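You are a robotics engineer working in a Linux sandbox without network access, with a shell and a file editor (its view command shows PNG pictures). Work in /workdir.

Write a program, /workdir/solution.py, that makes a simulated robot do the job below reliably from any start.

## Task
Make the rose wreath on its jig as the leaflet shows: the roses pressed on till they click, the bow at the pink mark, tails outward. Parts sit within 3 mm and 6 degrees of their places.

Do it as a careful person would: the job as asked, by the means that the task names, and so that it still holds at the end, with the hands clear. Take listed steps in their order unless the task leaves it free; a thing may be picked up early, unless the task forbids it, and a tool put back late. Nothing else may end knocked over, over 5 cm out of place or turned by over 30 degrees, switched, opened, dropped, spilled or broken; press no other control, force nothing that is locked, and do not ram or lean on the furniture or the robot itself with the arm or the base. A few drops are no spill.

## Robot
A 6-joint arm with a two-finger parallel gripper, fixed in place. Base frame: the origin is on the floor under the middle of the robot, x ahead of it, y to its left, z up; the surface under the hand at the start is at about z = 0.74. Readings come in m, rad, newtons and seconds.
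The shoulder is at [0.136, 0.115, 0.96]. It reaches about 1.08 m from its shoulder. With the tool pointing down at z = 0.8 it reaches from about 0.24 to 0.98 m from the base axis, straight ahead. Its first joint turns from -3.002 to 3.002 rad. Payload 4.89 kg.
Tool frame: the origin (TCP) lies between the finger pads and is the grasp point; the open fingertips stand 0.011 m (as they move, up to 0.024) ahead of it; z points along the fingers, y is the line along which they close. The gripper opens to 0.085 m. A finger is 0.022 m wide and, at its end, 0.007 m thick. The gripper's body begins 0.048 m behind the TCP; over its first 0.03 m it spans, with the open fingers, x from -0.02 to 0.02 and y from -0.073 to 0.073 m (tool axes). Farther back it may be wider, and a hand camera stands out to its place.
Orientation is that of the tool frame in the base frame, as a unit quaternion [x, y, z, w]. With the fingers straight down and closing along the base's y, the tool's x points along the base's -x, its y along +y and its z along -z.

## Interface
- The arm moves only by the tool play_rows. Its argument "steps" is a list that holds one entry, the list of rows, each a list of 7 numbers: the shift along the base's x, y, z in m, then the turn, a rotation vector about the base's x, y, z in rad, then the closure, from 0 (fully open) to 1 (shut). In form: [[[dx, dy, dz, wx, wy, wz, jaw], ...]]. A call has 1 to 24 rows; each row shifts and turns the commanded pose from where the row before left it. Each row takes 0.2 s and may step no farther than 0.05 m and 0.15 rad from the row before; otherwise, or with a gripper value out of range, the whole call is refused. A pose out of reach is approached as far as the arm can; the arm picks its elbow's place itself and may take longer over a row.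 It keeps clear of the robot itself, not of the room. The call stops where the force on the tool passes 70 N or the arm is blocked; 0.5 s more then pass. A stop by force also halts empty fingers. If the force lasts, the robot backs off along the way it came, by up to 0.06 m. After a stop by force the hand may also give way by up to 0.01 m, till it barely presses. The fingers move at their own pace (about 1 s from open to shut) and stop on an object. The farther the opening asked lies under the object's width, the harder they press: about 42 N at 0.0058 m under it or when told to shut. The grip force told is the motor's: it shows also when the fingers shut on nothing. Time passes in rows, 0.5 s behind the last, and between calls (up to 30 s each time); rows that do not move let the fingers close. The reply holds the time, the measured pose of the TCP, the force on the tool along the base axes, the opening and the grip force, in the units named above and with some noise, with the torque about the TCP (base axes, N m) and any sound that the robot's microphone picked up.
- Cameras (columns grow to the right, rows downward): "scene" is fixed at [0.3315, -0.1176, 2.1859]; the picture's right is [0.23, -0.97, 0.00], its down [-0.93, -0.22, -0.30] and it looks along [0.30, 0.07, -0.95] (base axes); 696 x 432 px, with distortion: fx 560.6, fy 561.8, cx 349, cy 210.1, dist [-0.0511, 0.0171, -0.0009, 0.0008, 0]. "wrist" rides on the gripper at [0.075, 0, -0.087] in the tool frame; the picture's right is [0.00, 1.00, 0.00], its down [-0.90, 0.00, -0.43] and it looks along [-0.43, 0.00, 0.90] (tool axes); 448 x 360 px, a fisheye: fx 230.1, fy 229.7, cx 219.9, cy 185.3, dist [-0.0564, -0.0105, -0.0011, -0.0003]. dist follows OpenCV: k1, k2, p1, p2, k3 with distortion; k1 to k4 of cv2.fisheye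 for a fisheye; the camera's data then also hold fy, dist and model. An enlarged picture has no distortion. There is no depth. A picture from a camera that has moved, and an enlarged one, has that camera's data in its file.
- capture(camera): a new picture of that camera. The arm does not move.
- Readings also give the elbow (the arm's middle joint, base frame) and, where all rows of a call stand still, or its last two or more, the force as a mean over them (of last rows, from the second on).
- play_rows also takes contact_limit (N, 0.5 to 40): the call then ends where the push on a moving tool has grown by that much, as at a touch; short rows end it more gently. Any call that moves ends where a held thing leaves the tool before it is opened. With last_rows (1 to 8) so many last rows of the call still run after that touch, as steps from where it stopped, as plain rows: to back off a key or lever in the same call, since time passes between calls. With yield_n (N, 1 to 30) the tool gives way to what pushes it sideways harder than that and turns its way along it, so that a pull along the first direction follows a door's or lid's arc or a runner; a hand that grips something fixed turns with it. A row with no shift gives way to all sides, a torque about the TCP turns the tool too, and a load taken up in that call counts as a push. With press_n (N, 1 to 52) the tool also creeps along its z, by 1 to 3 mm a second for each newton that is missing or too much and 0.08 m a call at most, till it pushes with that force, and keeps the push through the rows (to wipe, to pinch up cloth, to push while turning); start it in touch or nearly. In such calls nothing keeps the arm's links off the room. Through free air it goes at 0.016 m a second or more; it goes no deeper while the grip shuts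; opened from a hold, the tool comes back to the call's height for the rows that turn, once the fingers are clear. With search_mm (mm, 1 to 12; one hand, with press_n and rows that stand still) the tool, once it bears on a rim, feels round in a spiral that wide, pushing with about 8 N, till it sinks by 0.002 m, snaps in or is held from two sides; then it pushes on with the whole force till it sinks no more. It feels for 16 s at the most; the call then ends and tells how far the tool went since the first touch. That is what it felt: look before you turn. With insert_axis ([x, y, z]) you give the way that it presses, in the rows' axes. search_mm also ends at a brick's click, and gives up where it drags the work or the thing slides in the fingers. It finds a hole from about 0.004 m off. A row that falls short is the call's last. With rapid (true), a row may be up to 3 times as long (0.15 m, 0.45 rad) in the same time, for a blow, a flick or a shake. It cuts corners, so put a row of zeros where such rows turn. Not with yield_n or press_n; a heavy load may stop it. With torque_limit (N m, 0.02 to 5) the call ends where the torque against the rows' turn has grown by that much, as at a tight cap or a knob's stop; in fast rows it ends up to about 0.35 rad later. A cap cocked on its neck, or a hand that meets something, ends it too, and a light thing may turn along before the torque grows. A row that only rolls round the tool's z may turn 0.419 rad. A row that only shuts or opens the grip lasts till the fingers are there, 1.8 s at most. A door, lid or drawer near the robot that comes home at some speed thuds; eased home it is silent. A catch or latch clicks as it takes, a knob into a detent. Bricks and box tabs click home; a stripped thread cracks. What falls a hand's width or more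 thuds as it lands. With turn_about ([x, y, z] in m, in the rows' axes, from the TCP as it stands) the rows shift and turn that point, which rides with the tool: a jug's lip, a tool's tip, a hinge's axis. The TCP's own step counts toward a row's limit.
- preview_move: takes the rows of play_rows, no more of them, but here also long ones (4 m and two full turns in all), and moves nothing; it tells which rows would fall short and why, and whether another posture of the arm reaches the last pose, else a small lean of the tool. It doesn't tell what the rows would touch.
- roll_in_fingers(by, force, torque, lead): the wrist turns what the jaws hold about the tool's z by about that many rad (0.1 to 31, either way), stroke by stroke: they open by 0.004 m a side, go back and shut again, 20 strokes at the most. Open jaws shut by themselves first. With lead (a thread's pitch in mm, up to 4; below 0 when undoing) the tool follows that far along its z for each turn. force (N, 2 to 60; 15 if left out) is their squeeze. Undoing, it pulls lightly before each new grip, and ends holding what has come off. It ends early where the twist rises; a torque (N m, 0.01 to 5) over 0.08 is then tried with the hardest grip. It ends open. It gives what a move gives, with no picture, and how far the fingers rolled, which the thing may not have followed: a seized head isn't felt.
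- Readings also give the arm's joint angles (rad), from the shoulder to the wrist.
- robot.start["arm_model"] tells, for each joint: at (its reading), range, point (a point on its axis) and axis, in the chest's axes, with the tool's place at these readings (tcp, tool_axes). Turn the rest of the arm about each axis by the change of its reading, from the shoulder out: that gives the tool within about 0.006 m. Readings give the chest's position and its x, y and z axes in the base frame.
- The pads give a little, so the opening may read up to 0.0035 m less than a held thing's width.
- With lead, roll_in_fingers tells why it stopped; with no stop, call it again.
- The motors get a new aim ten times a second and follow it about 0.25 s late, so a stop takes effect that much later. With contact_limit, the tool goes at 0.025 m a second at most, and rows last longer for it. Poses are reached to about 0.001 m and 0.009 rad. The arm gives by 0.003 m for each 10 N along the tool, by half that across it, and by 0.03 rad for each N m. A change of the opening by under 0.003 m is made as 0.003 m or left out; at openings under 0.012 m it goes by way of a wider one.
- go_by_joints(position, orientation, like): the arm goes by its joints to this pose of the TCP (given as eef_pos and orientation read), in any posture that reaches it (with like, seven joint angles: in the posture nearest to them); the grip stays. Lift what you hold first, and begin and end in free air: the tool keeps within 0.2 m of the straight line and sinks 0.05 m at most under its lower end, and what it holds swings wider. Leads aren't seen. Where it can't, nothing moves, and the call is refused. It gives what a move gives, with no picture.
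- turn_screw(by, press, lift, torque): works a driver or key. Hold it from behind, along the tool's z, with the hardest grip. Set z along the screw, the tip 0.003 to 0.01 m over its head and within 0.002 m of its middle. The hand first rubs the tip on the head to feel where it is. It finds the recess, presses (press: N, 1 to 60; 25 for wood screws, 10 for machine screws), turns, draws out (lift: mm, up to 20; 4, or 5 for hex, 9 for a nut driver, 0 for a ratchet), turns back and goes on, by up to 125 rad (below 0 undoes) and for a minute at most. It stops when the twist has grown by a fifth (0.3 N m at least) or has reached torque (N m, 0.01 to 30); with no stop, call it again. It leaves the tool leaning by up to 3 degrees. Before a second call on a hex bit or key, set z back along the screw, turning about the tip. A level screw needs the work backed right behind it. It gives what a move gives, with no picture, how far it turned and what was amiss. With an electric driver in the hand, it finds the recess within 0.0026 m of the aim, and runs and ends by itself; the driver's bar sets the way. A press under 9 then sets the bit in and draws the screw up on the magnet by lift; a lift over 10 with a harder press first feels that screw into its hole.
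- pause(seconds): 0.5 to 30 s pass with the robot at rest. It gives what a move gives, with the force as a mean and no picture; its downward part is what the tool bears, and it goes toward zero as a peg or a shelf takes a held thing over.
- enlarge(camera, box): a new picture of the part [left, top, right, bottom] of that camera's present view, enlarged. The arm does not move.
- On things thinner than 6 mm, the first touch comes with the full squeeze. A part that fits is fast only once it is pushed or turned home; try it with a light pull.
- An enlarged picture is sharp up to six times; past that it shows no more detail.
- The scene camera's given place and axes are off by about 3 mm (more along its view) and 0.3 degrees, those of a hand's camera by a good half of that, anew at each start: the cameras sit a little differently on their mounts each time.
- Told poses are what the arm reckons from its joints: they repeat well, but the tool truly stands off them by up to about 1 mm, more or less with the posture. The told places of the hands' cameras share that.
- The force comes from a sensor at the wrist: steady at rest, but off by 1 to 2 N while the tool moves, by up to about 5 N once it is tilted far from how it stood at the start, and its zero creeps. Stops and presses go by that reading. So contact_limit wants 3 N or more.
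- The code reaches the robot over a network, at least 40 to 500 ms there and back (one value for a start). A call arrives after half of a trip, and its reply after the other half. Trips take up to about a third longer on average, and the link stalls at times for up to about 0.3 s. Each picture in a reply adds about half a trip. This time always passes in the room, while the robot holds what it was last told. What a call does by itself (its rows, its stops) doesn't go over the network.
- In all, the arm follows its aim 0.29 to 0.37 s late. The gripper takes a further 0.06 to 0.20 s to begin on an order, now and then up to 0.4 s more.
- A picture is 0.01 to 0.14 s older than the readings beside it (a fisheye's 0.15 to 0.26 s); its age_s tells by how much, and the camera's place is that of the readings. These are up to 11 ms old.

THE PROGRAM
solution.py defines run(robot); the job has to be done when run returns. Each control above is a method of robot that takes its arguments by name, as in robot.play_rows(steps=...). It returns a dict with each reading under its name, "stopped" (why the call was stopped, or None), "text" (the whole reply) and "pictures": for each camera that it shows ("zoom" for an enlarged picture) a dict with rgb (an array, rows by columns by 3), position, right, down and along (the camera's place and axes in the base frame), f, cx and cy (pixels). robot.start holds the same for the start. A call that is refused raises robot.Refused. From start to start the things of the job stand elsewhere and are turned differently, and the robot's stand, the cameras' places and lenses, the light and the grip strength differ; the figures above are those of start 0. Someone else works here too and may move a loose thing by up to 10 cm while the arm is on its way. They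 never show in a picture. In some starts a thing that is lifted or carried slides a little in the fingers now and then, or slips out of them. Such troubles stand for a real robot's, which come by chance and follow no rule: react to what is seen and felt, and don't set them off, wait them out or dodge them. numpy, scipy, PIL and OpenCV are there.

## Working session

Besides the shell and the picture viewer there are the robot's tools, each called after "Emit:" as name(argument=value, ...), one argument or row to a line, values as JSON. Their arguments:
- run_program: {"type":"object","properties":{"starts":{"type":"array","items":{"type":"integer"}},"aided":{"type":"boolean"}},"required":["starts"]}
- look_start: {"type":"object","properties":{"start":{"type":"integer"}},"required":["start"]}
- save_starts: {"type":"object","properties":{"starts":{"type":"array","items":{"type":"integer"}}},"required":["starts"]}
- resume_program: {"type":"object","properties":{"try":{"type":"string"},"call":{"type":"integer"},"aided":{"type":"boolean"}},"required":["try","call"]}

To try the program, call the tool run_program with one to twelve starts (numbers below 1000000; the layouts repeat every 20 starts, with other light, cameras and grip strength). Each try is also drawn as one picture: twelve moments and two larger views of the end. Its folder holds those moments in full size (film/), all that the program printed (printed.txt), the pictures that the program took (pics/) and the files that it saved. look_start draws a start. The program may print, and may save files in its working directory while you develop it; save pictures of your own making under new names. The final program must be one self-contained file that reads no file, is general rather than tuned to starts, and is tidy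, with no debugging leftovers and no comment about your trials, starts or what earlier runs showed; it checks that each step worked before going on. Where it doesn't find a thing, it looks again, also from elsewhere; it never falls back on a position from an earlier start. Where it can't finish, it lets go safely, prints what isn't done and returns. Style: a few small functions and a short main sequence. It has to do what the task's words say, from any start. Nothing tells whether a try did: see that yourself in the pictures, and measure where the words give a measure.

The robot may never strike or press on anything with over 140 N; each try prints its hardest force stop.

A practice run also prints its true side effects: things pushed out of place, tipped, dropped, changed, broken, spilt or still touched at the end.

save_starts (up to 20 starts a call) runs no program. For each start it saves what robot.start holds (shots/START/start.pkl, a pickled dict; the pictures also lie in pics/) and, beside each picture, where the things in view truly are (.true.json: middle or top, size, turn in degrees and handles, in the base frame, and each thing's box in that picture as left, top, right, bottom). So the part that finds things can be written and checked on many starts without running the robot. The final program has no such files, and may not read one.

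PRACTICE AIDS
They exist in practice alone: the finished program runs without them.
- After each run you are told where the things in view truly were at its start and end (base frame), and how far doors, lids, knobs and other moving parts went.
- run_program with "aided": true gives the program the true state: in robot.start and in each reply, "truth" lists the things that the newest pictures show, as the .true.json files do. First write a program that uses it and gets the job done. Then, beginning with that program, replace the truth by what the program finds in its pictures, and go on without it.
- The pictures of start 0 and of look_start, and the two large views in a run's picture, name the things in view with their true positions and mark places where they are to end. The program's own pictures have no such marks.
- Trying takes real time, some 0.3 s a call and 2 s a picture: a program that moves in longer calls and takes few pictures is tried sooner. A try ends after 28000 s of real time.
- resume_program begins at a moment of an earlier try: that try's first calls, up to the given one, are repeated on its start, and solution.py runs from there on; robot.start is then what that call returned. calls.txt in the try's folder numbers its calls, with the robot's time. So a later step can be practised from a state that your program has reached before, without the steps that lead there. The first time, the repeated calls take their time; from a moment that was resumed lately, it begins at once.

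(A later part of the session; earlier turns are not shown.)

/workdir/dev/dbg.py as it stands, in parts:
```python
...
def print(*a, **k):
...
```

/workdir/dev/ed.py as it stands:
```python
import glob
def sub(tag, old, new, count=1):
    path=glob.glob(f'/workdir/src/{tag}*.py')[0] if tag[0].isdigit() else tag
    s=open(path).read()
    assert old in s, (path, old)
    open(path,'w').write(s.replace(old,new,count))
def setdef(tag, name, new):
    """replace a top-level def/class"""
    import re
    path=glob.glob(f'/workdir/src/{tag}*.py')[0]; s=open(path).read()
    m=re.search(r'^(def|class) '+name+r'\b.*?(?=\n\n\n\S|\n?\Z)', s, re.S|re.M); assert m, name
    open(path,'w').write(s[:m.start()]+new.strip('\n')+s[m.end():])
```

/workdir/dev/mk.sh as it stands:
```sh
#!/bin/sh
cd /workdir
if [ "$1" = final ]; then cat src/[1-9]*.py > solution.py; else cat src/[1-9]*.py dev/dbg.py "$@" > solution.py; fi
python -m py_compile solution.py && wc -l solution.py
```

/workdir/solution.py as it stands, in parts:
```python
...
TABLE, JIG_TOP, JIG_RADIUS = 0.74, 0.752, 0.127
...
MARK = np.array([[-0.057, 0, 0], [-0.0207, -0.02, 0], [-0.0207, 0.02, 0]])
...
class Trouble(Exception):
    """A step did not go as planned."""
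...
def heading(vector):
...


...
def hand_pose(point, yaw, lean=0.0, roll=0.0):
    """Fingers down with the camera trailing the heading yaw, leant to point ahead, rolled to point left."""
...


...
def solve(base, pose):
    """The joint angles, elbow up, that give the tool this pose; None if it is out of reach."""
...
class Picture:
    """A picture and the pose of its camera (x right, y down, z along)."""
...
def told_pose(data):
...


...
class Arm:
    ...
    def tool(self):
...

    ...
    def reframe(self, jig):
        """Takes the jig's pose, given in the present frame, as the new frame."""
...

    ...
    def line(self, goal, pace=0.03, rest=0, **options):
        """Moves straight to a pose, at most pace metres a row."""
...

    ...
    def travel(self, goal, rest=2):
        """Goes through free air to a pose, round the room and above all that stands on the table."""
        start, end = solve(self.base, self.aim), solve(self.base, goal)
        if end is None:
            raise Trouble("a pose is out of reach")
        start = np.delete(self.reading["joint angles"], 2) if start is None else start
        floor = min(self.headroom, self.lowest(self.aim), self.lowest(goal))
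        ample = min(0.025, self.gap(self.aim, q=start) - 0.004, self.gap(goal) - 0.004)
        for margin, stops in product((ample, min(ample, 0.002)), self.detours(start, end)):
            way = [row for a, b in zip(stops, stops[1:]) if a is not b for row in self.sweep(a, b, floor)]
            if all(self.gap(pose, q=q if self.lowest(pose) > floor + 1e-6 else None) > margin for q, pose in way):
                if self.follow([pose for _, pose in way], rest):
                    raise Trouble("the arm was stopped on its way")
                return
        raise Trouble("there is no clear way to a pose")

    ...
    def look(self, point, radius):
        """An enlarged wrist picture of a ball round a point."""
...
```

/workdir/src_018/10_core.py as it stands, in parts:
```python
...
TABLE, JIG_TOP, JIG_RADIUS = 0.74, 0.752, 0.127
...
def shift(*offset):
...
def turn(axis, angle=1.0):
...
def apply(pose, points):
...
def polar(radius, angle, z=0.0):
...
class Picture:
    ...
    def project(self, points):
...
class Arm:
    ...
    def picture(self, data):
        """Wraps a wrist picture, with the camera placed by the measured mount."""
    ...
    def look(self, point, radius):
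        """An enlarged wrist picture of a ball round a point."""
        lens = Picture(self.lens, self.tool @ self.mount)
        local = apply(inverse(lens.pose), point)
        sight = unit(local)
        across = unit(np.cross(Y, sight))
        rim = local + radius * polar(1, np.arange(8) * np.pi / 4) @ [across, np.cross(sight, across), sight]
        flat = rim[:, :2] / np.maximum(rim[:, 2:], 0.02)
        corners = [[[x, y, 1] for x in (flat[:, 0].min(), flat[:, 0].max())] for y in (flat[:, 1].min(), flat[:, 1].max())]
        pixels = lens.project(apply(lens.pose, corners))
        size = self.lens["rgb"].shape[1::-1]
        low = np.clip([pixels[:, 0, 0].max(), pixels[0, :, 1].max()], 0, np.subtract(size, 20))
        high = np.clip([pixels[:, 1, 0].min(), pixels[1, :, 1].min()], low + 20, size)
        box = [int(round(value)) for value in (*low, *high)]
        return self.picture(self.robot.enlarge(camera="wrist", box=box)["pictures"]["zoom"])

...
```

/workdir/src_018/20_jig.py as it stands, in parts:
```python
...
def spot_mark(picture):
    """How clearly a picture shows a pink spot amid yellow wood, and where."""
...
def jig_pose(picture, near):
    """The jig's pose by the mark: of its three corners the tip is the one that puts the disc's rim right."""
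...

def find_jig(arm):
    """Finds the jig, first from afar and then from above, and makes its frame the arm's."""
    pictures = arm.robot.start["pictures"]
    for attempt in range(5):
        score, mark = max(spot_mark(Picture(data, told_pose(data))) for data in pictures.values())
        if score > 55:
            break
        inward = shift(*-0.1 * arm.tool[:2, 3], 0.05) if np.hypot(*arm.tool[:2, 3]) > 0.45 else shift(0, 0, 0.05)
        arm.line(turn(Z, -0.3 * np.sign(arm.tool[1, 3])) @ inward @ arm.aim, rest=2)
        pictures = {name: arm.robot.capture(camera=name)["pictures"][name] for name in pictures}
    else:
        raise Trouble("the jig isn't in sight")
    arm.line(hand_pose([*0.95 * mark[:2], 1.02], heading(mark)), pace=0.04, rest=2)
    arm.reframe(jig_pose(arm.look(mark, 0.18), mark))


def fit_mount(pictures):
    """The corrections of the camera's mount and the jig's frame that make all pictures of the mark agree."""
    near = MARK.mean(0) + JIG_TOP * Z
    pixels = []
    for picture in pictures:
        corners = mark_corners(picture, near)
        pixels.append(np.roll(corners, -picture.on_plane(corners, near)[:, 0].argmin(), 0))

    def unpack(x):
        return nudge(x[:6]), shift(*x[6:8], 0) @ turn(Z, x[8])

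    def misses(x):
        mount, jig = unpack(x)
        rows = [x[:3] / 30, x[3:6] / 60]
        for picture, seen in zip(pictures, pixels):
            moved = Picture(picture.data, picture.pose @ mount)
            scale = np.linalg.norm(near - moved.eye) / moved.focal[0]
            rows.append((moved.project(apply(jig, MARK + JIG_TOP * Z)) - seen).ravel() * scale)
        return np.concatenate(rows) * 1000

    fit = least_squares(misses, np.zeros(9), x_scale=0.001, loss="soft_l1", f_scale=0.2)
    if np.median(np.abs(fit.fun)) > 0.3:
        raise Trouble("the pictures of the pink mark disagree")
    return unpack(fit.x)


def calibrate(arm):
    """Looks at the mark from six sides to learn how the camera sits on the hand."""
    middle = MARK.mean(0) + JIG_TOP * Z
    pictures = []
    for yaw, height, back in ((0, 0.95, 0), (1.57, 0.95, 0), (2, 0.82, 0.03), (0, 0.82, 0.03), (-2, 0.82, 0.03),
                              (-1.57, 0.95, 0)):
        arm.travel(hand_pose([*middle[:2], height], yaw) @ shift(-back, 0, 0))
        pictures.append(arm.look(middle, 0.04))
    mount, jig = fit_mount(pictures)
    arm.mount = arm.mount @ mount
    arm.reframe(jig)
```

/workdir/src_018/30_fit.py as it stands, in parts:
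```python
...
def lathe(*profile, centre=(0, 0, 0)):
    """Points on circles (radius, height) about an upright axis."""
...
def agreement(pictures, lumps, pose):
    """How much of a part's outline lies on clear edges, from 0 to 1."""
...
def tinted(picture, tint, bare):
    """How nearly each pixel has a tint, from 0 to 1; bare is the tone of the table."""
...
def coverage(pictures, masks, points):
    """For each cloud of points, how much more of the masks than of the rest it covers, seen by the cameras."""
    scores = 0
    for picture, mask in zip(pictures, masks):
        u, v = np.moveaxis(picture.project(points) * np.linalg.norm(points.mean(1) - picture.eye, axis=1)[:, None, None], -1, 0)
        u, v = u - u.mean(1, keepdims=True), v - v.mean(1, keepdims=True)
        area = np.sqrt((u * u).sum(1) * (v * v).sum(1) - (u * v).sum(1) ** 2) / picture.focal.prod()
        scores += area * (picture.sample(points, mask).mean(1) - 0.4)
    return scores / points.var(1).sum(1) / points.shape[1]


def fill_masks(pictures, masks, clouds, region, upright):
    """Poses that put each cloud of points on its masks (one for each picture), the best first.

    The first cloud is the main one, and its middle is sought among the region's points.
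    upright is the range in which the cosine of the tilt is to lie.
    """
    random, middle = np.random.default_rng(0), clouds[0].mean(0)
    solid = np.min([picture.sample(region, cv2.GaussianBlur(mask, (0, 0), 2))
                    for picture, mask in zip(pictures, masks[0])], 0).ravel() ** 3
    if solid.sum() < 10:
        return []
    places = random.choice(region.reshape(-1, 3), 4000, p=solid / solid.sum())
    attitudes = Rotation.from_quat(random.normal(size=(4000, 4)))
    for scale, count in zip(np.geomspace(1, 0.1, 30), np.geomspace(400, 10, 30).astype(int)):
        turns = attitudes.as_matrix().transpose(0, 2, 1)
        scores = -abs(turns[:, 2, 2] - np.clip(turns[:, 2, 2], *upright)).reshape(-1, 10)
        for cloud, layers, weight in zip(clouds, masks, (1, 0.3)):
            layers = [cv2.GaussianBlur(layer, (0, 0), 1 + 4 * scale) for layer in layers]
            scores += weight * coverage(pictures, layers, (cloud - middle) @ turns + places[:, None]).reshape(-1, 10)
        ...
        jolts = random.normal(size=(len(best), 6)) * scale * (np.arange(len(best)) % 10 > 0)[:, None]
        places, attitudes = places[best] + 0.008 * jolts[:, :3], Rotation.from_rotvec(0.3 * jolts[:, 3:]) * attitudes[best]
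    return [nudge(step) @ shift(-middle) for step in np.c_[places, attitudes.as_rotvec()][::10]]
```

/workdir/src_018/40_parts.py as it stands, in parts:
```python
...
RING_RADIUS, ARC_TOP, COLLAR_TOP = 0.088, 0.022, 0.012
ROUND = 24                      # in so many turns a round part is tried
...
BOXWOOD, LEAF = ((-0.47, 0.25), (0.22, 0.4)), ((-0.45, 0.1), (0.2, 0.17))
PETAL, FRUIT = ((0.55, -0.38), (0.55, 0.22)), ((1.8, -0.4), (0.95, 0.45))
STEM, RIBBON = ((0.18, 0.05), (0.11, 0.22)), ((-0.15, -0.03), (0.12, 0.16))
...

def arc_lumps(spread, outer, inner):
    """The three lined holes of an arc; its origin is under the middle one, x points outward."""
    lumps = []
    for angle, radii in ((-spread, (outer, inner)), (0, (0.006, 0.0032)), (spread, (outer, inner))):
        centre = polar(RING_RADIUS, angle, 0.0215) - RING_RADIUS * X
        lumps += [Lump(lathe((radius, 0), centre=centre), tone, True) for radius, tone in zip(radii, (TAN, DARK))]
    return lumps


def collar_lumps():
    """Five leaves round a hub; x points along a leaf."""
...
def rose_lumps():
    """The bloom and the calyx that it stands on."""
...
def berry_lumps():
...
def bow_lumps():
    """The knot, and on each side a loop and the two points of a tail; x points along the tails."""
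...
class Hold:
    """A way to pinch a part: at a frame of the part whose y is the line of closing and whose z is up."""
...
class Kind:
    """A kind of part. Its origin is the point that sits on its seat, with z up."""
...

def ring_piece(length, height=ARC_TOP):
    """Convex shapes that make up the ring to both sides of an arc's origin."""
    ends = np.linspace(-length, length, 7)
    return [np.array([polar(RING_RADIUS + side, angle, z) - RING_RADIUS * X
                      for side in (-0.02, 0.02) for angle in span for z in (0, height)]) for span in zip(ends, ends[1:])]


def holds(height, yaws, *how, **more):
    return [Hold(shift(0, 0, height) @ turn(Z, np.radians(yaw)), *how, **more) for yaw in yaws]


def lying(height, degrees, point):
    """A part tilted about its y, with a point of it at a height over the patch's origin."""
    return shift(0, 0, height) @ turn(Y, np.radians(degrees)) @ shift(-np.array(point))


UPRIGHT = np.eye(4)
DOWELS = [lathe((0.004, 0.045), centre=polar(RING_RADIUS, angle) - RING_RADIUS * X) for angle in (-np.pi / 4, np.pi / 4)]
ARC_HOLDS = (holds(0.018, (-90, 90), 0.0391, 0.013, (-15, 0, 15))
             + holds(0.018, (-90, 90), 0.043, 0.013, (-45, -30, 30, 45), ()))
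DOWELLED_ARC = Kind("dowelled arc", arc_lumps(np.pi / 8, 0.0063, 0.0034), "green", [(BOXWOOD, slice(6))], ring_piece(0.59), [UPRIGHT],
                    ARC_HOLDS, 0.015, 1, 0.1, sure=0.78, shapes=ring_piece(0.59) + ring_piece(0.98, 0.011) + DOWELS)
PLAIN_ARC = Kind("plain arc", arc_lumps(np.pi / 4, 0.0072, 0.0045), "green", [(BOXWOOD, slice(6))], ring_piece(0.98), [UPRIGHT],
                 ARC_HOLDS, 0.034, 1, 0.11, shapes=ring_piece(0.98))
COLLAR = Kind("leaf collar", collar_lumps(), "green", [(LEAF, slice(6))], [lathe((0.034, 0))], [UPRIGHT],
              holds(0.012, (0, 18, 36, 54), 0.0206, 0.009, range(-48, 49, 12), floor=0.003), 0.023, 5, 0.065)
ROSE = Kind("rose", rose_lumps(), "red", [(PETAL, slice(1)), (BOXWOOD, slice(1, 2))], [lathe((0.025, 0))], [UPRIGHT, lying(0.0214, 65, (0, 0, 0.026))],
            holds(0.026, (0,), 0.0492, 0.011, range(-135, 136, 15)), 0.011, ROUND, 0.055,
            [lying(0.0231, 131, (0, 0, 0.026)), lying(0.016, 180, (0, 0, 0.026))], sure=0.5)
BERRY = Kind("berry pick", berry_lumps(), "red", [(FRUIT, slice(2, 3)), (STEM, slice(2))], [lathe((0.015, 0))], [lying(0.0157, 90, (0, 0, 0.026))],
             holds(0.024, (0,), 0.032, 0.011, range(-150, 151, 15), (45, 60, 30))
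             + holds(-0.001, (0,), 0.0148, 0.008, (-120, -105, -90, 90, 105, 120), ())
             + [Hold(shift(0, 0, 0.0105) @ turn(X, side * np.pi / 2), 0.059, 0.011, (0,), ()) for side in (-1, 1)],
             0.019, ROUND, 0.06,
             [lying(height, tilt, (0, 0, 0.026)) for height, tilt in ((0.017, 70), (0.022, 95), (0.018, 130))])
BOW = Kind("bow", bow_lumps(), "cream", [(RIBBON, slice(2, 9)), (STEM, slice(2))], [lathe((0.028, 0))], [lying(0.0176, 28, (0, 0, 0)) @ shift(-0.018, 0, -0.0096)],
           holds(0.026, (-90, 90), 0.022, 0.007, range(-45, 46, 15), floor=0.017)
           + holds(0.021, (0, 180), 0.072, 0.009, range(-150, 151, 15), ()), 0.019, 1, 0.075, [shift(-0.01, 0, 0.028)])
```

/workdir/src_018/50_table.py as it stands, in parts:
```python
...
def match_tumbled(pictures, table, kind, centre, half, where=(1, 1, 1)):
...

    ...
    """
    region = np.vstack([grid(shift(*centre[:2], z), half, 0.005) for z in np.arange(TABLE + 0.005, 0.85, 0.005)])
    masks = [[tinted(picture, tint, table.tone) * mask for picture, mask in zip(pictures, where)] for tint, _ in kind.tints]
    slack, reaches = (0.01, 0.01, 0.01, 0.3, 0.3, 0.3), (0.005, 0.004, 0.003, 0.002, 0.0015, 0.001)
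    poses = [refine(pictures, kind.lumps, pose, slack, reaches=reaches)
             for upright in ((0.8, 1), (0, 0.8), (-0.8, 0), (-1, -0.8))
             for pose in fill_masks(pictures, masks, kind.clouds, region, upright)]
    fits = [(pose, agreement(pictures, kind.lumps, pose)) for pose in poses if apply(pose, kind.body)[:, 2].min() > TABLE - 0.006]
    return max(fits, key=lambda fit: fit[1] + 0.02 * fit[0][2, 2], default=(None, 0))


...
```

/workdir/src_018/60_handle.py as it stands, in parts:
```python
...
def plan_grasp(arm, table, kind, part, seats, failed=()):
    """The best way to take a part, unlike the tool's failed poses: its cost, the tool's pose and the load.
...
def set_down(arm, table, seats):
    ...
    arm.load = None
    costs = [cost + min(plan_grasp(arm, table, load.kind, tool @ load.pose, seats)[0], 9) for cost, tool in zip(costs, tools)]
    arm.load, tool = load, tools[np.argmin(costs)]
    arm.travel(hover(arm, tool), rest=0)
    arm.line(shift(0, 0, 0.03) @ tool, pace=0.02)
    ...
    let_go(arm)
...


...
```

```bash
cd /workdir; python - <<'E'
exec(open('/workdir/dev/ed.py').read())
sub('10','''        corners = [[[x, y, 1] for x in (flat[:, 0].min(), flat[:, 0].max())] for y in (flat[:, 1].min(), flat[:, 1].max())]
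        pixels = lens.project(apply(lens.pose, corners))
''','''        (left, top), (right, bottom) = flat.min(0), flat.max(0)
        pixels = lens.project(apply(lens.pose, [[[x, y, 1] for x in (left, right)] for y in (top, bottom)]))
''')
sub('30','''        u, v = np.moveaxis(picture.project(points) * np.linalg.norm(points.mean(1) - picture.eye, axis=1)[:, None, None], -1, 0)
''','''        distance = np.linalg.norm(points.mean(1) - picture.eye, axis=1)
        u, v = np.moveaxis(picture.project(points) * distance[:, None, None], -1, 0)
''')
sub('30','''        places, attitudes = places[best] + 0.008 * jolts[:, :3], Rotation.from_rotvec(0.3 * jolts[:, 3:]) * attitudes[best]
''','''        places = places[best] + 0.008 * jolts[:, :3]
        attitudes = Rotation.from_rotvec(0.3 * jolts[:, 3:]) * attitudes[best]
''')
s=open('/workdir/src/40_parts.py').read()
s=s[:s.index('def ring_piece')]+'''def ring_piece(length, height=ARC_TOP):
    """Convex shapes that make up the ring to both sides of an arc's origin."""
    ends = np.linspace(-length, length, 7)
    return [np.array([along_arc(angle, z, side) for side, angle, z in product((-0.02, 0.02), span, (0, height))])
            for span in zip(ends, ends[1:])]


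def holds(height, yaws, *how, **more):
    return [Hold(shift(0, 0, height) @ turn(Z, np.radians(yaw)), *how, **more) for yaw in yaws]


def lying(height, degrees, middle=0.026):
    """A part tilted about its y, with a point of its axis at a height over the patch's origin."""
    return shift(0, 0, height) @ turn(Y, np.radians(degrees)) @ shift(0, 0, -middle)


UPRIGHT = np.eye(4)
DOWELS = [lathe((0.004, 0.045), centre=along_arc(angle, 0)) for angle in (-np.pi / 4, np.pi / 4)]
ARC_HOLDS = (holds(0.018, (-90, 90), 0.0391, 0.013, (-15, 0, 15))
             + holds(0.018, (-90, 90), 0.043, 0.013, (-45, -30, 30, 45), ()))

DOWELLED_ARC = Kind(
    "dowelled arc", arc_lumps(np.pi / 8, 0.0063, 0.0034), "green", [(BOXWOOD, slice(6))], ring_piece(0.59),
    rests=[UPRIGHT], holds=ARC_HOLDS, plunge=0.015, alike=1, size=0.1, sure=0.78,
    shapes=ring_piece(0.59) + ring_piece(0.98, 0.011) + DOWELS)
PLAIN_ARC = Kind(
    "plain arc", arc_lumps(np.pi / 4, 0.0072, 0.0045), "green", [(BOXWOOD, slice(6))], ring_piece(0.98),
    rests=[UPRIGHT], holds=ARC_HOLDS, plunge=0.034, alike=1, size=0.11, shapes=ring_piece(0.98))
COLLAR = Kind(
    "leaf collar", collar_lumps(), "green", [(LEAF, slice(6))], [lathe((0.034, 0))],
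    rests=[UPRIGHT], holds=holds(0.012, (0, 18, 36, 54), 0.0206, 0.009, range(-48, 49, 12), floor=0.003),
    plunge=0.023, alike=5, size=0.065)
ROSE = Kind(
    "rose", rose_lumps(), "red", [(PETAL, slice(1)), (BOXWOOD, slice(1, 2))], [lathe((0.025, 0))],
    rests=[UPRIGHT, lying(0.0214, 65)], perches=[lying(0.0231, 131), lying(0.016, 180)],
    holds=holds(0.026, (0,), 0.0492, 0.011, range(-135, 136, 15)),
    plunge=0.011, alike=ROUND, size=0.055, sure=0.5)
BERRY = Kind(
    "berry pick", berry_lumps(), "red", [(FRUIT, slice(2, 3)), (STEM, slice(2))], [lathe((0.015, 0))],
    rests=[lying(0.0157, 90)], perches=[lying(0.017, 70), lying(0.022, 95), lying(0.018, 130)],
    holds=(holds(0.024, (0,), 0.032, 0.011, range(-150, 151, 15), (45, 60, 30))
           + holds(-0.001, (0,), 0.0148, 0.008, (-120, -105, -90, 90, 105, 120), ())
           + [Hold(shift(0, 0, 0.0105) @ turn(X, side * np.pi / 2), 0.059, 0.011, (0,), ()) for side in (-1, 1)]),
    plunge=0.019, alike=ROUND, size=0.06)
BOW = Kind(
    "bow", bow_lumps(), "cream", [(RIBBON, slice(2, 9)), (STEM, slice(2))], [lathe((0.028, 0))],
    rests=[lying(0.0176, 28, 0.0096) @ shift(-0.018, 0, 0)], perches=[shift(-0.01, 0, 0.028)],
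    holds=(holds(0.026, (-90, 90), 0.022, 0.007, range(-45, 46, 15), floor=0.017)
           + holds(0.021, (0, 180), 0.072, 0.009, range(-150, 151, 15), ())),
    plunge=0.019, alike=1, size=0.075)
'''
open('/workdir/src/40_parts.py','w').write(s)
sub('40','''def arc_lumps(spread''','''def along_arc(angle, z, outward=0.0):
    """A point of an arc, whose origin is under its middle hole with x pointing out of the ring."""
    return polar(RING_RADIUS + outward, angle, z) - RING_RADIUS * X


def arc_lumps(spread''')
sub('40','''    """The three lined holes of an arc; its origin is under the middle one, x points outward."""''','''    """The three lined holes of an arc."""''')
sub('40','''centre = polar(RING_RADIUS, angle, 0.0215) - RING_RADIUS * X''','''centre = along_arc(angle, 0.0215)''')
sub('50','''    masks = [[tinted(picture, tint, table.tone) * mask for picture, mask in zip(pictures, where)] for tint, _ in kind.tints]
''','''    masks = [[tinted(picture, tint, table.tone) * mask for picture, mask in zip(pictures, where)]
             for tint, _ in kind.tints]
''')
sub('50','''    fits = [(pose, agreement(pictures, kind.lumps, pose)) for pose in poses if apply(pose, kind.body)[:, 2].min() > TABLE - 0.006]
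''','''    poses = [pose for pose in poses if apply(pose, kind.body)[:, 2].min() > TABLE - 0.006]
    fits = [(pose, agreement(pictures, kind.lumps, pose)) for pose in poses]
''')
sub('60','''    costs = [cost + min(plan_grasp(arm, table, load.kind, tool @ load.pose, seats)[0], 9) for cost, tool in zip(costs, tools)]
    arm.load, tool = load, tools[np.argmin(costs)]
''','''    retakes = [min(plan_grasp(arm, table, load.kind, tool @ load.pose, seats)[0], 9) for tool in tools]
    arm.load, tool = load, tools[np.argmin(np.add(costs, retakes))]
''')
E
awk 'length>120 {print FILENAME":"FNR": "$0}' src/*.py
python - <<'E'
import glob,numpy as np,sys,types
def load(d):
    m=types.ModuleType(d); sys.modules[d]=m
    exec(''.join(open(f).read() for f in sorted(glob.glob(f'/workdir/{d}/*.py'))),m.__dict__); return m
a,b=load('src'),load('src_018')
for k in 'DOWELLED_ARC PLAIN_ARC COLLAR ROSE BERRY BOW'.split():
    A,B=getattr(a,k),getattr(b,k)
    ok=[np.allclose(A.body,B.body),np.allclose(A.rests+A.perches,B.rests+B.perches),len(A.rests)==len(B.rests),all(np.allclose(x.frame,y.frame) and (x.width,x.depth,x.leans,x.fitting,x.floor)==(y.width,y.depth,y.leans,y.fitting,y.floor) for x,y in zip(A.holds,B.holds)),len(A.holds)==len(B.holds),(A.plunge,A.alike,A.size,A.sure,A.colour,A.tints)==(B.plunge,B.alike,B.size,B.sure,B.colour,B.tints),np.allclose(A.patch,B.patch),all(np.allclose(x.points,y.points) for x,y in zip(A.lumps,B.lumps))]
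    print(k,all(ok))
E
```

```text
DOWELLED_ARC True
PLAIN_ARC True
COLLAR True
ROSE True
BERRY True
BOW True
```

```bash
cd /workdir; python - <<'E'
exec(open('/workdir/dev/ed.py').read())
sub('10','''        start, end = solve(self.base, self.aim), solve(self.base, goal)
        if end is None:''','''        start, end = solve(self.base, self.aim), None if goal is None else solve(self.base, goal)
        if end is None:''')
s=open('/workdir/src/20_jig.py').read()
a=s.index('def find_jig'); b=s.index('def fit_mount'); c=s.index('def calibrate')
s=s[:a]+'''def sight_mark(arm):
    """About where the pink mark is, seen from afar; the arm moves aside if it hides the mark."""
    pictures = arm.robot.start["pictures"]
    for _ in range(5):
        score, mark = max(spot_mark(Picture(data, told_pose(data))) for data in pictures.values())
        if score > 55:
            return mark
        inward = shift(*-0.1 * arm.tool[:2, 3], 0.05) if np.hypot(*arm.tool[:2, 3]) > 0.45 else shift(0, 0, 0.05)
        arm.line(turn(Z, -0.3 * np.sign(arm.tool[1, 3])) @ inward @ arm.aim, rest=2)
        pictures = {name: arm.robot.capture(camera=name)["pictures"][name] for name in pictures}
    raise Trouble("the jig isn't in sight")


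def find_jig(arm):
    """Finds the jig, first from afar and then from above, and makes its frame the arm's."""
    mark = sight_mark(arm)
    for share, aside in ((0.95, 0), (0.85, 0.12), (0.85, -0.12)):
        arm.line(turn(Z, aside) @ hand_pose([*share * mark[:2], 1.02], heading(mark)), pace=0.04, rest=2)
        with suppress(Trouble):
            return arm.reframe(jig_pose(arm.look(mark, 0.18), mark))
    raise Trouble("the pink mark isn't clear")


'''+s[b:c]+'''def look_at_mark(arm, spread):
    """Pictures of the mark from six sides."""
    middle, pictures = MARK.mean(0) + JIG_TOP * Z, []
    for yaw, height, back in ((0, 0.95, 0), (1.57, 0.95, 0), (2, 0.82, 0.03), (0, 0.82, 0.03), (-2, 0.82, 0.03),
                              (-1.57, 0.95, 0)):
        arm.travel(hand_pose([*middle[:2], height], spread * yaw) @ shift(-back, 0, 0))
        pictures.append(arm.look(middle, 0.04))
    return pictures


def calibrate(arm):
    """Learns how the camera sits on the hand, and with that the jig's exact place."""
    for spread in (1, 0.8, 0.6):
        with suppress(Trouble):
            mount, jig = fit_mount(look_at_mark(arm, spread))
            arm.mount = arm.mount @ mount
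            return arm.reframe(jig)
    raise Trouble("the hand's camera can't be measured against the pink mark")
'''
open('/workdir/src/20_jig.py','w').write(s)
E
grep -n "max(spot_mark" src/20_jig.py; dev/mk.sh final; awk 'length>120' solution.py; grep -n "open(\|pickle\|truth\|print" solution.py
```

```text
72:        score, mark = max(spot_mark(Picture(data, told_pose(data))) for data in pictures.values())
1525 solution.py
1488:            print(f"Trying again: {trouble}.")
1498:                print(f"A {kind.name} has come off.")
1523:        print("The wreath is made.")
1525:        print(f"Stopped: {trouble}. Not fitted: {', '.join(kind.name for kind, seats in steps for _ in seats)}.")
```

```bash
cd /workdir; python - <<'E'
exec(open('/workdir/dev/ed.py').read())
sub('20','''        score, mark = max(spot_mark(Picture(data, told_pose(data))) for data in pictures.values())
''','''        spots = [spot_mark(Picture(data, told_pose(data))) for data in pictures.values()]
        score, mark = max(spots, key=lambda spot: spot[0])
''')
E
dev/mk.sh final
```

```text
1526 solution.py
```

Emit:
run_program(
  starts=[210,211,212,213,214,215,216,217,218,219],
)

```text
start 210: the program ran to its end; ended at 1239 s after 581 calls; force stops 0; side effects: none; picture: runs/019_start210/film.png
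truly, at the start (base frame, m): dowelled boxwood arc middle [0.557, 0.1, 0.763], turned -141.0 degrees; plain boxwood arc middle [0.716, 0.202, 0.751], turned -12.0 degrees; dowelled boxwood arc middle [0.505, -0.114, 0.763], turned 131.0 degrees; plain boxwood arc middle [0.73, -0.339, 0.751], turned -7.0 degrees; leaf collar middle [0.842, 0.123, 0.746], turned -178.0 degrees; leaf collar middle [0.721, 0.429, 0.746], turned 98.0 degrees; leaf collar middle [0.844, -0.237, 0.746], turned -29.0 degrees; leaf collar middle [0.874, -0.387, 0.746], turned -85.0 degrees; berry pick middle [0.748, 0.347, 0.756], turned 82.0 degrees; berry pick middle [0.743, 0.373, 0.765], turned -18.0 degrees; bow pick middle [0.623, -0.519, 0.753], turned 77.0 degrees; rose head middle [0.536, 0.287, 0.761], turned -116.0 degrees; rose head middle [0.561, 0.413, 0.761], turned 23.0 degrees; rose head middle [0.5, -0.475, 0.761], turned -37.0 degrees; rose head middle [0.616, -0.251, 0.761], turned -144.0 degrees
truly, at the end (base frame, m): dowelled boxwood arc middle [0.759, 0.024, 0.775], turned 90.0 degrees; plain boxwood arc middle [0.832, -0.05, 0.763], turned 0.0 degrees; dowelled boxwood arc middle [0.759, -0.124, 0.775], turned -90.0 degrees; plain boxwood arc middle [0.685, -0.05, 0.763], turned 180.0 degrees; leaf collar middle [0.817, 0.011, 0.78], turned -163.0 degrees; leaf collar middle [0.694, 0.016, 0.78], turned 125.0 degrees; leaf collar middle [0.696, -0.116, 0.78], turned -91.0 degrees; leaf collar middle [0.821, -0.116, 0.78], turned -91.0 degrees; berry pick middle [0.759, 0.038, 0.784], turned -16.0 degrees; berry pick middle [0.759, -0.138, 0.784], turned 108.0 degrees; bow pick middle [0.651, -0.049, 0.779], turned -90.0 degrees; rose head middle [0.697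, 0.013, 0.807], turned -17.0 degrees; rose head middle [0.822, 0.012, 0.807], turned 5.0 degrees; rose head middle [0.697, -0.112, 0.807], turned -103.0 degrees; rose head middle [0.822, -0.112, 0.807], turned -134.0 degrees; leaflet middle [1.033, -0.035, 0.873], turned -91.0 degrees
The wreath is made.

start 211: the program ran to its end; ended at 1448 s after 653 calls; force stops 0; side effects: none; picture: runs/019_start211/film.png
truly, at the start (base frame, m): dowelled boxwood arc middle [0.514, 0.06, 0.763], turned 154.0 degrees; plain boxwood arc middle [0.685, 0.181, 0.751], turned -5.0 degrees; dowelled boxwood arc middle [0.703, -0.34, 0.763], turned 0.0 degrees; plain boxwood arc middle [0.796, -0.312, 0.751], turned 0.0 degrees; leaf collar middle [0.889, 0.236, 0.746], turned -108.0 degrees; leaf collar middle [0.542, 0.357, 0.746], turned -43.0 degrees; leaf collar middle [0.899, -0.207, 0.746], turned -31.0 degrees; leaf collar middle [0.98, -0.376, 0.746], turned -45.0 degrees; berry pick middle [0.993, 0.301, 0.756], turned 11.0 degrees; berry pick middle [0.897, 0.113, 0.756], turned -79.0 degrees; bow pick middle [0.943, -0.518, 0.773], turned -105.0 degrees; rose head middle [0.786, 0.254, 0.761], turned 40.0 degrees; rose head middle [1.008, 0.385, 0.761], turned 70.0 degrees; rose head middle [0.62, -0.49, 0.761], turned -105.0 degrees; rose head middle [0.609, -0.255, 0.761], turned -39.0 degrees
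truly, at the end (base frame, m): dowelled boxwood arc middle [0.809, 0.024, 0.775], turned 90.0 degrees; plain boxwood arc middle [0.735, -0.05, 0.763], turned 180.0 degrees; dowelled boxwood arc middle [0.809, -0.124, 0.775], turned -90.0 degrees; plain boxwood arc middle [0.883, -0.05, 0.763], turned 0.0 degrees; leaf collar middle [0.871, 0.008, 0.78], turned -90.0 degrees; leaf collar middle [0.749, 0.016, 0.78], turned 53.0 degrees; leaf collar middle [0.876, -0.113, 0.78], turned -18.0 degrees; leaf collar middle [0.742, -0.114, 0.78], turned -163.0 degrees; berry pick middle [0.809, -0.138, 0.784], turned 151.0 degrees; berry pick middle [0.809, 0.038, 0.784], turned -31.0 degrees; bow pick middle [0.701, -0.05, 0.779], turned -90.0 degrees; rose head middle [0.747, 0.013, 0.807], turned 160.0 degrees; rose head middle [0.872, 0.012, 0.807], turned 57.0 degrees; rose head middle [0.747, -0.113, 0.807], turned -164.0 degrees; rose head middle [0.872, -0.113, 0.807], turned -37.0 degrees; leaflet middle [1.078, 0.026, 0.873], turned -88.0 degrees
Trying again: the leaf collar has moved.
The wreath is made.

start 212: the program ran to its end; ended at 1217 s after 644 calls; force stops 0; side effects: none; picture: runs/019_start212/film.png
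truly, at the start (base frame, m): dowelled boxwood arc middle [0.533, 0.053, 0.763], turned -123.0 degrees; plain boxwood arc middle [0.72, 0.191, 0.751], turned -20.0 degrees; dowelled boxwood arc middle [0.522, -0.273, 0.763], turned -133.0 degrees; plain boxwood arc middle [0.746, -0.362, 0.751], turned 0.0 degrees; leaf collar middle [0.845, 0.065, 0.746], turned -87.0 degrees; leaf collar middle [0.484, 0.191, 0.746], turned -178.0 degrees; leaf collar middle [0.86, -0.245, 0.746], turned 63.0 degrees; leaf collar middle [0.636, -0.435, 0.746], turned 92.0 degrees; berry pick middle [0.831, 0.251, 0.756], turned 143.0 degrees; berry pick middle [0.941, 0.133, 0.756], turned 14.0 degrees; bow pick middle [0.752, -0.537, 0.753], turned -120.0 degrees; rose head middle [0.668, 0.369, 0.761], turned 78.0 degrees; rose head middle [0.962, 0.363, 0.761], turned -128.0 degrees; rose head middle [0.635, -0.559, 0.761], turned 79.0 degrees; rose head middle [0.531, -0.506, 0.761], turned 101.0 degrees
truly, at the end (base frame, m): dowelled boxwood arc middle [0.759, -0.027, 0.775], turned 90.0 degrees; plain boxwood arc middle [0.685, -0.1, 0.763], turned -180.0 degrees; dowelled boxwood arc middle [0.76, -0.174, 0.775], turned -90.0 degrees; plain boxwood arc middle [0.833, -0.1, 0.763], turned 1.0 degrees; leaf collar middle [0.821, -0.042, 0.78], turned -89.0 degrees; leaf collar middle [0.696, -0.041, 0.78], turned -90.0 degrees; leaf collar middle [0.825, -0.159, 0.78], turned 55.0 degrees; leaf collar middle [0.699, -0.159, 0.78], turned 54.0 degrees; berry pick middle [0.76, -0.188, 0.784], turned 172.0 degrees; berry pick middle [0.759, -0.012, 0.784], turned 21.0 degrees; bow pick middle [0.651, -0.1, 0.779], turned -90.0 degrees; rose head middle [0.822, -0.038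, 0.807], turned 53.0 degrees; rose head middle [0.697, -0.038, 0.807], turned -35.0 degrees; rose head middle [0.697, -0.162, 0.807], turned 20.0 degrees; rose head middle [0.822, -0.163, 0.807], turned 120.0 degrees; leaflet middle [1.03, -0.11, 0.873], turned -89.0 degrees
Trying again: the berry pick has moved.
The wreath is made.

start 213: the program ran to its end; ended at 1361 s after 628 calls; force stops 0; side effects: none; picture: runs/019_start213/film.png
truly, at the start (base frame, m): dowelled boxwood arc middle [0.5, 0.13, 0.763], turned 4.0 degrees; plain boxwood arc middle [0.8, 0.164, 0.751], turned 4.0 degrees; dowelled boxwood arc middle [0.614, -0.298, 0.763], turned 52.0 degrees; plain boxwood arc middle [0.634, -0.076, 0.751], turned 164.0 degrees; leaf collar middle [0.917, 0.088, 0.746], turned -87.0 degrees; leaf collar middle [0.994, 0.234, 0.746], turned 171.0 degrees; leaf collar middle [0.918, -0.305, 0.746], turned -40.0 degrees; berry pick middle [0.895, 0.05, 0.756], turned -88.0 degrees; berry pick middle [0.63, 0.394, 0.756], turned 30.0 degrees; bow pick middle [0.944, -0.561, 0.773], turned -66.0 degrees; rose head middle [0.778, 0.326, 0.761], turned 127.0 degrees; rose head middle [0.653, 0.077, 0.761], turned 73.0 degrees; rose head middle [0.804, -0.394, 0.761], turned 6.0 degrees; rose head middle [0.705, -0.455, 0.761], turned 79.0 degrees
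truly, at the end (base frame, m): dowelled boxwood arc middle [0.809, -0.026, 0.775], turned 90.0 degrees; plain boxwood arc middle [0.883, -0.1, 0.763], turned 0.0 degrees; dowelled boxwood arc middle [0.809, -0.173, 0.775], turned -90.0 degrees; plain boxwood arc middle [0.735, -0.1, 0.763], turned 180.0 degrees; leaf collar middle [0.872, -0.042, 0.78], turned -90.0 degrees; leaf collar middle [0.747, -0.042, 0.78], turned -91.0 degrees; leaf collar middle [0.875, -0.164, 0.78], turned -18.0 degrees; leaf collar middle [0.75, -0.163, 0.78], turned -18.0 degrees; berry pick middle [0.809, -0.011, 0.784], turned -32.0 degrees; berry pick middle [0.809, -0.188, 0.784], turned 172.0 degrees; bow pick middle [0.701, -0.1, 0.779], turned -90.0 degrees; rose head middle [0.747, -0.037, 0.807], turned -137.0 degrees; rose head middle [0.872, -0.037, 0.807], turned 106.0 degrees; rose head middle [0.747, -0.162, 0.807], turned -84.0 degrees; rose head middle [0.872, -0.162, 0.807], turned 99.0 degrees; leaflet middle [1.074, -0.1, 0.873], turned -90.0 degrees
The wreath is made.

start 214: the program ran to its end; ended at 1303 s after 668 calls; force stops 0; side effects: none; picture: runs/019_start214/film.png
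truly, at the start (base frame, m): dowelled boxwood arc middle [0.58, -0.107, 0.763], turned 14.0 degrees; plain boxwood arc middle [0.596, -0.381, 0.751], turned -95.0 degrees; dowelled boxwood arc middle [0.177, -0.627, 0.763], turned -139.0 degrees; plain boxwood arc middle [0.251, -0.526, 0.751], turned 35.0 degrees; leaf collar middle [0.625, -0.58, 0.746], turned -140.0 degrees; leaf collar middle [0.72, -0.474, 0.748], turned 143.0 degrees; leaf collar middle [0.383, -0.785, 0.746], turned -117.0 degrees; leaf collar middle [0.319, -0.931, 0.746], turned 75.0 degrees; berry pick middle [0.801, -0.515, 0.756], turned -72.0 degrees; berry pick middle [0.742, -0.48, 0.761], turned 121.0 degrees; bow pick middle [0.217, -0.83, 0.773], turned -138.0 degrees; rose head middle [0.339, -0.452, 0.761], turned 24.0 degrees; rose head middle [0.704, -0.28, 0.761], turned -142.0 degrees; rose head middle [0.07, -0.718, 0.761], turned 138.0 degrees; rose head middle [0.048, -0.83, 0.761], turned 123.0 degrees; leaflet middle [0.668, -0.776, 0.873], turned -137.0 degrees
truly, at the end (base frame, m): dowelled boxwood arc middle [0.519, -0.555, 0.775], turned 46.0 degrees; plain boxwood arc middle [0.415, -0.556, 0.763], turned 135.0 degrees; dowelled boxwood arc middle [0.414, -0.66, 0.775], turned -135.0 degrees; plain boxwood arc middle [0.519, -0.659, 0.763], turned -46.0 degrees; leaf collar middle [0.552, -0.611, 0.78], turned -135.0 degrees; leaf collar middle [0.469, -0.524, 0.78], turned -63.0 degrees; leaf collar middle [0.463, -0.698, 0.78], turned -135.0 degrees; leaf collar middle [0.382, -0.607, 0.78], turned 9.0 degrees; berry pick middle [0.529, -0.545, 0.784], turned -61.0 degrees; berry pick middle [0.404, -0.67, 0.784], turned 135.0 degrees; bow pick middle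 [0.391, -0.532, 0.779], turned -135.0 degrees; rose head middle [0.466, -0.52, 0.807], turned 176.0 degrees; rose head middle [0.555, -0.607, 0.807], turned -123.0 degrees; rose head middle [0.378, -0.608, 0.807], turned 66.0 degrees; rose head middle [0.466, -0.696, 0.807], turned 155.0 degrees; leaflet middle [0.668, -0.778, 0.873], turned -137.0 degrees
Trying again: the plain arc has moved.
Trying again: the fingers have missed the berry pick.
The wreath is made.

start 215: the program ran to its end; ended at 1360 s after 674 calls; force stops 0; side effects: none; picture: runs/019_start215/film.png
truly, at the start (base frame, m): dowelled boxwood arc middle [0.45, -0.26, 0.763], turned 16.0 degrees; plain boxwood arc middle [0.756, -0.225, 0.751], turned -17.0 degrees; dowelled boxwood arc middle [0.388, -0.446, 0.763], turned 51.0 degrees; plain boxwood arc middle [0.415, -0.643, 0.751], turned -46.0 degrees; leaf collar middle [0.794, -0.378, 0.746], turned -142.0 degrees; leaf collar middle [0.872, -0.299, 0.746], turned 51.0 degrees; leaf collar middle [0.497, -0.754, 0.746], turned -134.0 degrees; leaf collar middle [0.568, -0.902, 0.746], turned 32.0 degrees; berry pick middle [0.878, -0.02, 0.756], turned -43.0 degrees; berry pick middle [1.028, -0.361, 0.756], turned 172.0 degrees; bow pick middle [0.224, -0.57, 0.753], turned 87.0 degrees; rose head middle [0.612, -0.023, 0.761], turned 19.0 degrees; rose head middle [0.752, -0.036, 0.761], turned -41.0 degrees; rose head middle [0.316, -0.772, 0.761], turned -88.0 degrees; rose head middle [0.274, -0.342, 0.761], turned 8.0 degrees; bow block middle [0.372, -0.852, 0.754], turned -135.0 degrees
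truly, at the end (base frame, m): dowelled boxwood arc middle [0.66, -0.414, 0.775], turned 45.0 degrees; plain boxwood arc middle [0.556, -0.413, 0.763], turned 135.0 degrees; dowelled boxwood arc middle [0.556, -0.518, 0.775], turned -135.0 degrees; plain boxwood arc middle [0.66, -0.519, 0.763], turned -45.0 degrees; leaf collar middle [0.605, -0.553, 0.78], turned 153.0 degrees; leaf collar middle [0.696, -0.462, 0.78], turned 81.0 degrees; leaf collar middle [0.516, -0.463, 0.78], turned 152.0 degrees; leaf collar middle [0.604, -0.376, 0.78], turned 153.0 degrees; berry pick middle [0.67, -0.404, 0.784], turned -60.0 degrees; berry pick middle [0.546, -0.528, 0.784], turned 171.0 degrees; bow pick middle [0.531, -0.389, 0.779], turned -135.0 degrees; rose head middle [0.608, -0.378, 0.807], turned 101.0 degrees; rose head middle [0.696, -0.466, 0.807], turned -41.0 degrees; rose head middle [0.608, -0.554, 0.807], turned -72.0 degrees; rose head middle [0.52, -0.466, 0.807], turned -87.0 degrees; leaflet middle [0.797, -0.655, 0.873], turned -136.0 degrees
Trying again: the dowelled arc has slipped out.
Trying again: the leaf collar has slipped out.
The wreath is made.

start 216: the program ran to its end; ended at 1320 s after 714 calls; force stops 0; side effects: none; picture: runs/019_start216/film.png
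truly, at the start (base frame, m): dowelled boxwood arc middle [0.501, -0.019, 0.763], turned 179.0 degrees; plain boxwood arc middle [0.685, 0.164, 0.751], turned -13.0 degrees; dowelled boxwood arc middle [0.552, -0.263, 0.763], turned -100.0 degrees; plain boxwood arc middle [0.737, -0.391, 0.751], turned 7.0 degrees; leaf collar middle [0.831, 0.14, 0.746], turned -76.0 degrees; leaf collar middle [0.443, 0.187, 0.746], turned 163.0 degrees; leaf collar middle [0.857, -0.294, 0.746], turned -36.0 degrees; leaf collar middle [0.918, -0.449, 0.746], turned 76.0 degrees; berry pick middle [0.952, 0.349, 0.756], turned -77.0 degrees; berry pick middle [0.81, 0.082, 0.756], turned 66.0 degrees; bow pick middle [0.905, -0.561, 0.773], turned -76.0 degrees; rose head middle [0.671, 0.322, 0.761], turned 13.0 degrees; rose head middle [0.93, 0.186, 0.761], turned 53.0 degrees; rose head middle [0.531, -0.529, 0.761], turned 173.0 degrees; rose head middle [0.776, -0.588, 0.761], turned -23.0 degrees
truly, at the end (base frame, m): dowelled boxwood arc middle [0.759, -0.027, 0.775], turned 90.0 degrees; plain boxwood arc middle [0.686, -0.1, 0.763], turned 180.0 degrees; dowelled boxwood arc middle [0.759, -0.174, 0.775], turned -90.0 degrees; plain boxwood arc middle [0.833, -0.1, 0.763], turned 0.0 degrees; leaf collar middle [0.826, -0.039, 0.78], turned -18.0 degrees; leaf collar middle [0.697, -0.041, 0.78], turned -90.0 degrees; leaf collar middle [0.825, -0.163, 0.78], turned -18.0 degrees; leaf collar middle [0.7, -0.163, 0.78], turned -17.0 degrees; berry pick middle [0.759, -0.189, 0.784], turned -180.0 degrees; berry pick middle [0.759, -0.012, 0.784], turned -15.0 degrees; bow pick middle [0.651, -0.1, 0.779], turned -90.0 degrees; rose head middle [0.697, -0.038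, 0.807], turned 106.0 degrees; rose head middle [0.822, -0.038, 0.807], turned 53.0 degrees; rose head middle [0.697, -0.163, 0.807], turned 107.0 degrees; rose head middle [0.822, -0.163, 0.807], turned -30.0 degrees; leaflet middle [1.024, -0.1, 0.873], turned -90.0 degrees
Trying again: the leaf collar has moved.
Trying again: the rose has slipped out.
The wreath is made.

start 217: the program ran to its end; ended at 1387 s after 644 calls; force stops 0; side effects: none; picture: runs/019_start217/film.png
truly, at the start (base frame, m): dowelled boxwood arc middle [0.536, -0.039, 0.763], turned -33.0 degrees; plain boxwood arc middle [0.561, 0.341, 0.751], turned -87.0 degrees; dowelled boxwood arc middle [0.531, -0.278, 0.763], turned 43.0 degrees; plain boxwood arc middle [0.703, -0.242, 0.751], turned -8.0 degrees; leaf collar middle [0.76, 0.217, 0.746], turned -159.0 degrees; leaf collar middle [0.988, 0.443, 0.746], turned 47.0 degrees; leaf collar middle [0.825, -0.177, 0.746], turned 158.0 degrees; leaf collar middle [0.891, -0.346, 0.746], turned 11.0 degrees; berry pick middle [0.978, 0.231, 0.756], turned 40.0 degrees; berry pick middle [0.68, 0.512, 0.756], turned 4.0 degrees; bow pick middle [1.012, -0.313, 0.753], turned 117.0 degrees; rose head middle [0.639, 0.188, 0.761], turned -119.0 degrees; rose head middle [0.871, 0.308, 0.761], turned 168.0 degrees; rose head middle [0.46, -0.482, 0.761], turned -45.0 degrees; rose head middle [0.776, -0.44, 0.761], turned -111.0 degrees
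truly, at the end (base frame, m): dowelled boxwood arc middle [0.759, -0.074, 0.775], turned -90.0 degrees; plain boxwood arc middle [0.686, 0.0, 0.763], turned 180.0 degrees; dowelled boxwood arc middle [0.76, 0.073, 0.775], turned 90.0 degrees; plain boxwood arc middle [0.833, -0.001, 0.763], turned 0.0 degrees; leaf collar middle [0.818, 0.061, 0.78], turned -162.0 degrees; leaf collar middle [0.693, 0.061, 0.78], turned -163.0 degrees; leaf collar middle [0.699, -0.058, 0.78], turned 53.0 degrees; leaf collar middle [0.825, -0.064, 0.78], turned -20.0 degrees; berry pick middle [0.759, -0.088, 0.784], turned 179.0 degrees; berry pick middle [0.76, 0.088, 0.784], turned -15.0 degrees; bow pick middle [0.651, 0.0, 0.779], turned -90.0 degrees; rose head middle [0.697, 0.062, 0.807], turned -6.0 degrees; rose head middle [0.822, 0.062, 0.807], turned -170.0 degrees; rose head middle [0.697, -0.062, 0.807], turned -106.0 degrees; rose head middle [0.822, -0.063, 0.807], turned -96.0 degrees; leaflet middle [1.03, -0.014, 0.873], turned -90.0 degrees
The wreath is made.

start 218: the program ran to its end; ended at 1370 s after 679 calls; force stops 0; side effects: none; picture: runs/019_start218/film.png
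truly, at the start (base frame, m): dowelled boxwood arc middle [0.639, -0.242, 0.763], turned -31.0 degrees; plain boxwood arc middle [0.783, -0.264, 0.751], turned -44.0 degrees; dowelled boxwood arc middle [0.422, -0.327, 0.763], turned 169.0 degrees; plain boxwood arc middle [0.27, -0.559, 0.751], turned -100.0 degrees; leaf collar middle [0.843, -0.367, 0.746], turned -127.0 degrees; leaf collar middle [1.005, -0.416, 0.746], turned -10.0 degrees; leaf collar middle [0.459, -0.636, 0.746], turned -133.0 degrees; leaf collar middle [0.119, -0.609, 0.746], turned -47.0 degrees; berry pick middle [0.861, -0.031, 0.756], turned -128.0 degrees; berry pick middle [0.878, -0.321, 0.756], turned -107.0 degrees; bow pick middle [0.494, -0.747, 0.753], turned -60.0 degrees; rose head middle [0.895, -0.154, 0.761], turned 74.0 degrees; rose head middle [0.602, -0.038, 0.761], turned -103.0 degrees; rose head middle [0.225, -0.811, 0.761], turned -113.0 degrees; rose head middle [0.597, -0.843, 0.761], turned 41.0 degrees
truly, at the end (base frame, m): dowelled boxwood arc middle [0.66, -0.414, 0.775], turned 45.0 degrees; plain boxwood arc middle [0.66, -0.518, 0.763], turned -45.0 degrees; dowelled boxwood arc middle [0.556, -0.518, 0.774], turned -135.0 degrees; plain boxwood arc middle [0.555, -0.414, 0.763], turned 135.0 degrees; leaf collar middle [0.697, -0.47, 0.78], turned -66.0 degrees; leaf collar middle [0.608, -0.374, 0.78], turned 81.0 degrees; leaf collar middle [0.605, -0.557, 0.78], turned -135.0 degrees; leaf collar middle [0.516, -0.469, 0.78], turned -135.0 degrees; berry pick middle [0.67, -0.404, 0.784], turned -32.0 degrees; berry pick middle [0.545, -0.529, 0.784], turned 119.0 degrees; bow pick middle [0.531, -0.389, 0.779], turned -135.0 degrees;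 rose head middle [0.608, -0.378, 0.807], turned 167.0 degrees; rose head middle [0.696, -0.466, 0.807], turned -100.0 degrees; rose head middle [0.608, -0.554, 0.807], turned -61.0 degrees; rose head middle [0.519, -0.467, 0.807], turned 69.0 degrees; leaflet middle [0.808, -0.647, 0.873], turned -136.0 degrees
Trying again: the dowelled arc has moved.
Trying again: the fingers can't get round the berry pick.
The wreath is made.

start 219: the program ran to its end; ended at 1112 s after 569 calls; force stops 0; side effects: none; picture: runs/019_start219/film.png
truly, at the start (base frame, m): dowelled boxwood arc middle [0.521, 0.159, 0.763], turned -72.0 degrees; plain boxwood arc middle [0.707, 0.204, 0.751], turned 20.0 degrees; dowelled boxwood arc middle [0.47, -0.073, 0.763], turned -5.0 degrees; plain boxwood arc middle [0.444, -0.36, 0.751], turned -30.0 degrees; leaf collar middle [0.584, 0.0, 0.746], turned -119.0 degrees; leaf collar middle [0.883, 0.266, 0.746], turned 95.0 degrees; leaf collar middle [0.757, -0.247, 0.746], turned 5.0 degrees; leaf collar middle [0.77, -0.376, 0.746], turned -22.0 degrees; berry pick middle [0.842, 0.159, 0.756], turned -130.0 degrees; berry pick middle [0.853, 0.399, 0.756], turned -41.0 degrees; bow pick middle [0.593, -0.205, 0.753], turned -89.0 degrees; rose head middle [0.569, 0.273, 0.761], turned -96.0 degrees; rose head middle [0.616, 0.43, 0.761], turned 151.0 degrees; rose head middle [0.664, -0.457, 0.761], turned 121.0 degrees; rose head middle [0.782, -0.512, 0.761], turned -22.0 degrees
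truly, at the end (base frame, m): dowelled boxwood arc middle [0.76, 0.023, 0.775], turned 90.0 degrees; plain boxwood arc middle [0.833, -0.05, 0.763], turned 0.0 degrees; dowelled boxwood arc middle [0.759, -0.124, 0.775], turned -90.0 degrees; plain boxwood arc middle [0.686, -0.049, 0.763], turned 180.0 degrees; leaf collar middle [0.701, 0.011, 0.78], turned -19.0 degrees; leaf collar middle [0.819, 0.016, 0.78], turned 125.0 degrees; leaf collar middle [0.697, -0.116, 0.78], turned -90.0 degrees; leaf collar middle [0.826, -0.114, 0.78], turned -19.0 degrees; berry pick middle [0.759, -0.139, 0.784], turned -180.0 degrees; berry pick middle [0.759, 0.038, 0.784], turned -46.0 degrees; bow pick middle [0.651, -0.049, 0.779], turned -90.0 degrees; rose head middle [0.822, 0.012, 0.807], turned -82.0 degrees; rose head middle [0.697, 0.013, 0.807], turned -139.0 degrees; rose head middle [0.697, -0.112, 0.807], turned 47.0 degrees; rose head middle [0.822, -0.113, 0.807], turned -13.0 degrees; leaflet middle [1.022, -0.087, 0.873], turned -89.0 degrees
The wreath is made.
```

```bash
cd /workdir; cp solution.py solution_019.py.bak; cp -r src src_019
ls runs/019_start210 runs/019_start210/film; ls runs/019_start210/pics | tail -4; python - <<'E'
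import glob,cv2,numpy as np
ims=[]
for s in range(210,220):
    f=sorted(glob.glob(f'/workdir/runs/019_start{s}/pics/*zoom*.png'))
    im=cv2.imread(f[-3]); im=cv2.resize(im,(380,380)); cv2.putText(im,str(s),(5,20),0,0.7,(255,255,0),2); ims.append(im)
cv2.imwrite('/tmp/a.png',np.vstack([np.hstack(ims[:5]),np.hstack(ims[5:])]))
E
```

```text
runs/019_start210:
calls.txt
film
film.png
pics
printed.txt
solution.py

runs/019_start210/film:
00_0s.png
01_36s.png
02_79s.png
03_143s.png
04_201s.png
05_286s.png
06_400s.png
07_563s.png
08_738s.png
09_914s.png
10_1072s.png
11_1239s.png
637_zoom.json
637_zoom.png
639_zoom.json
639_zoom.png
```

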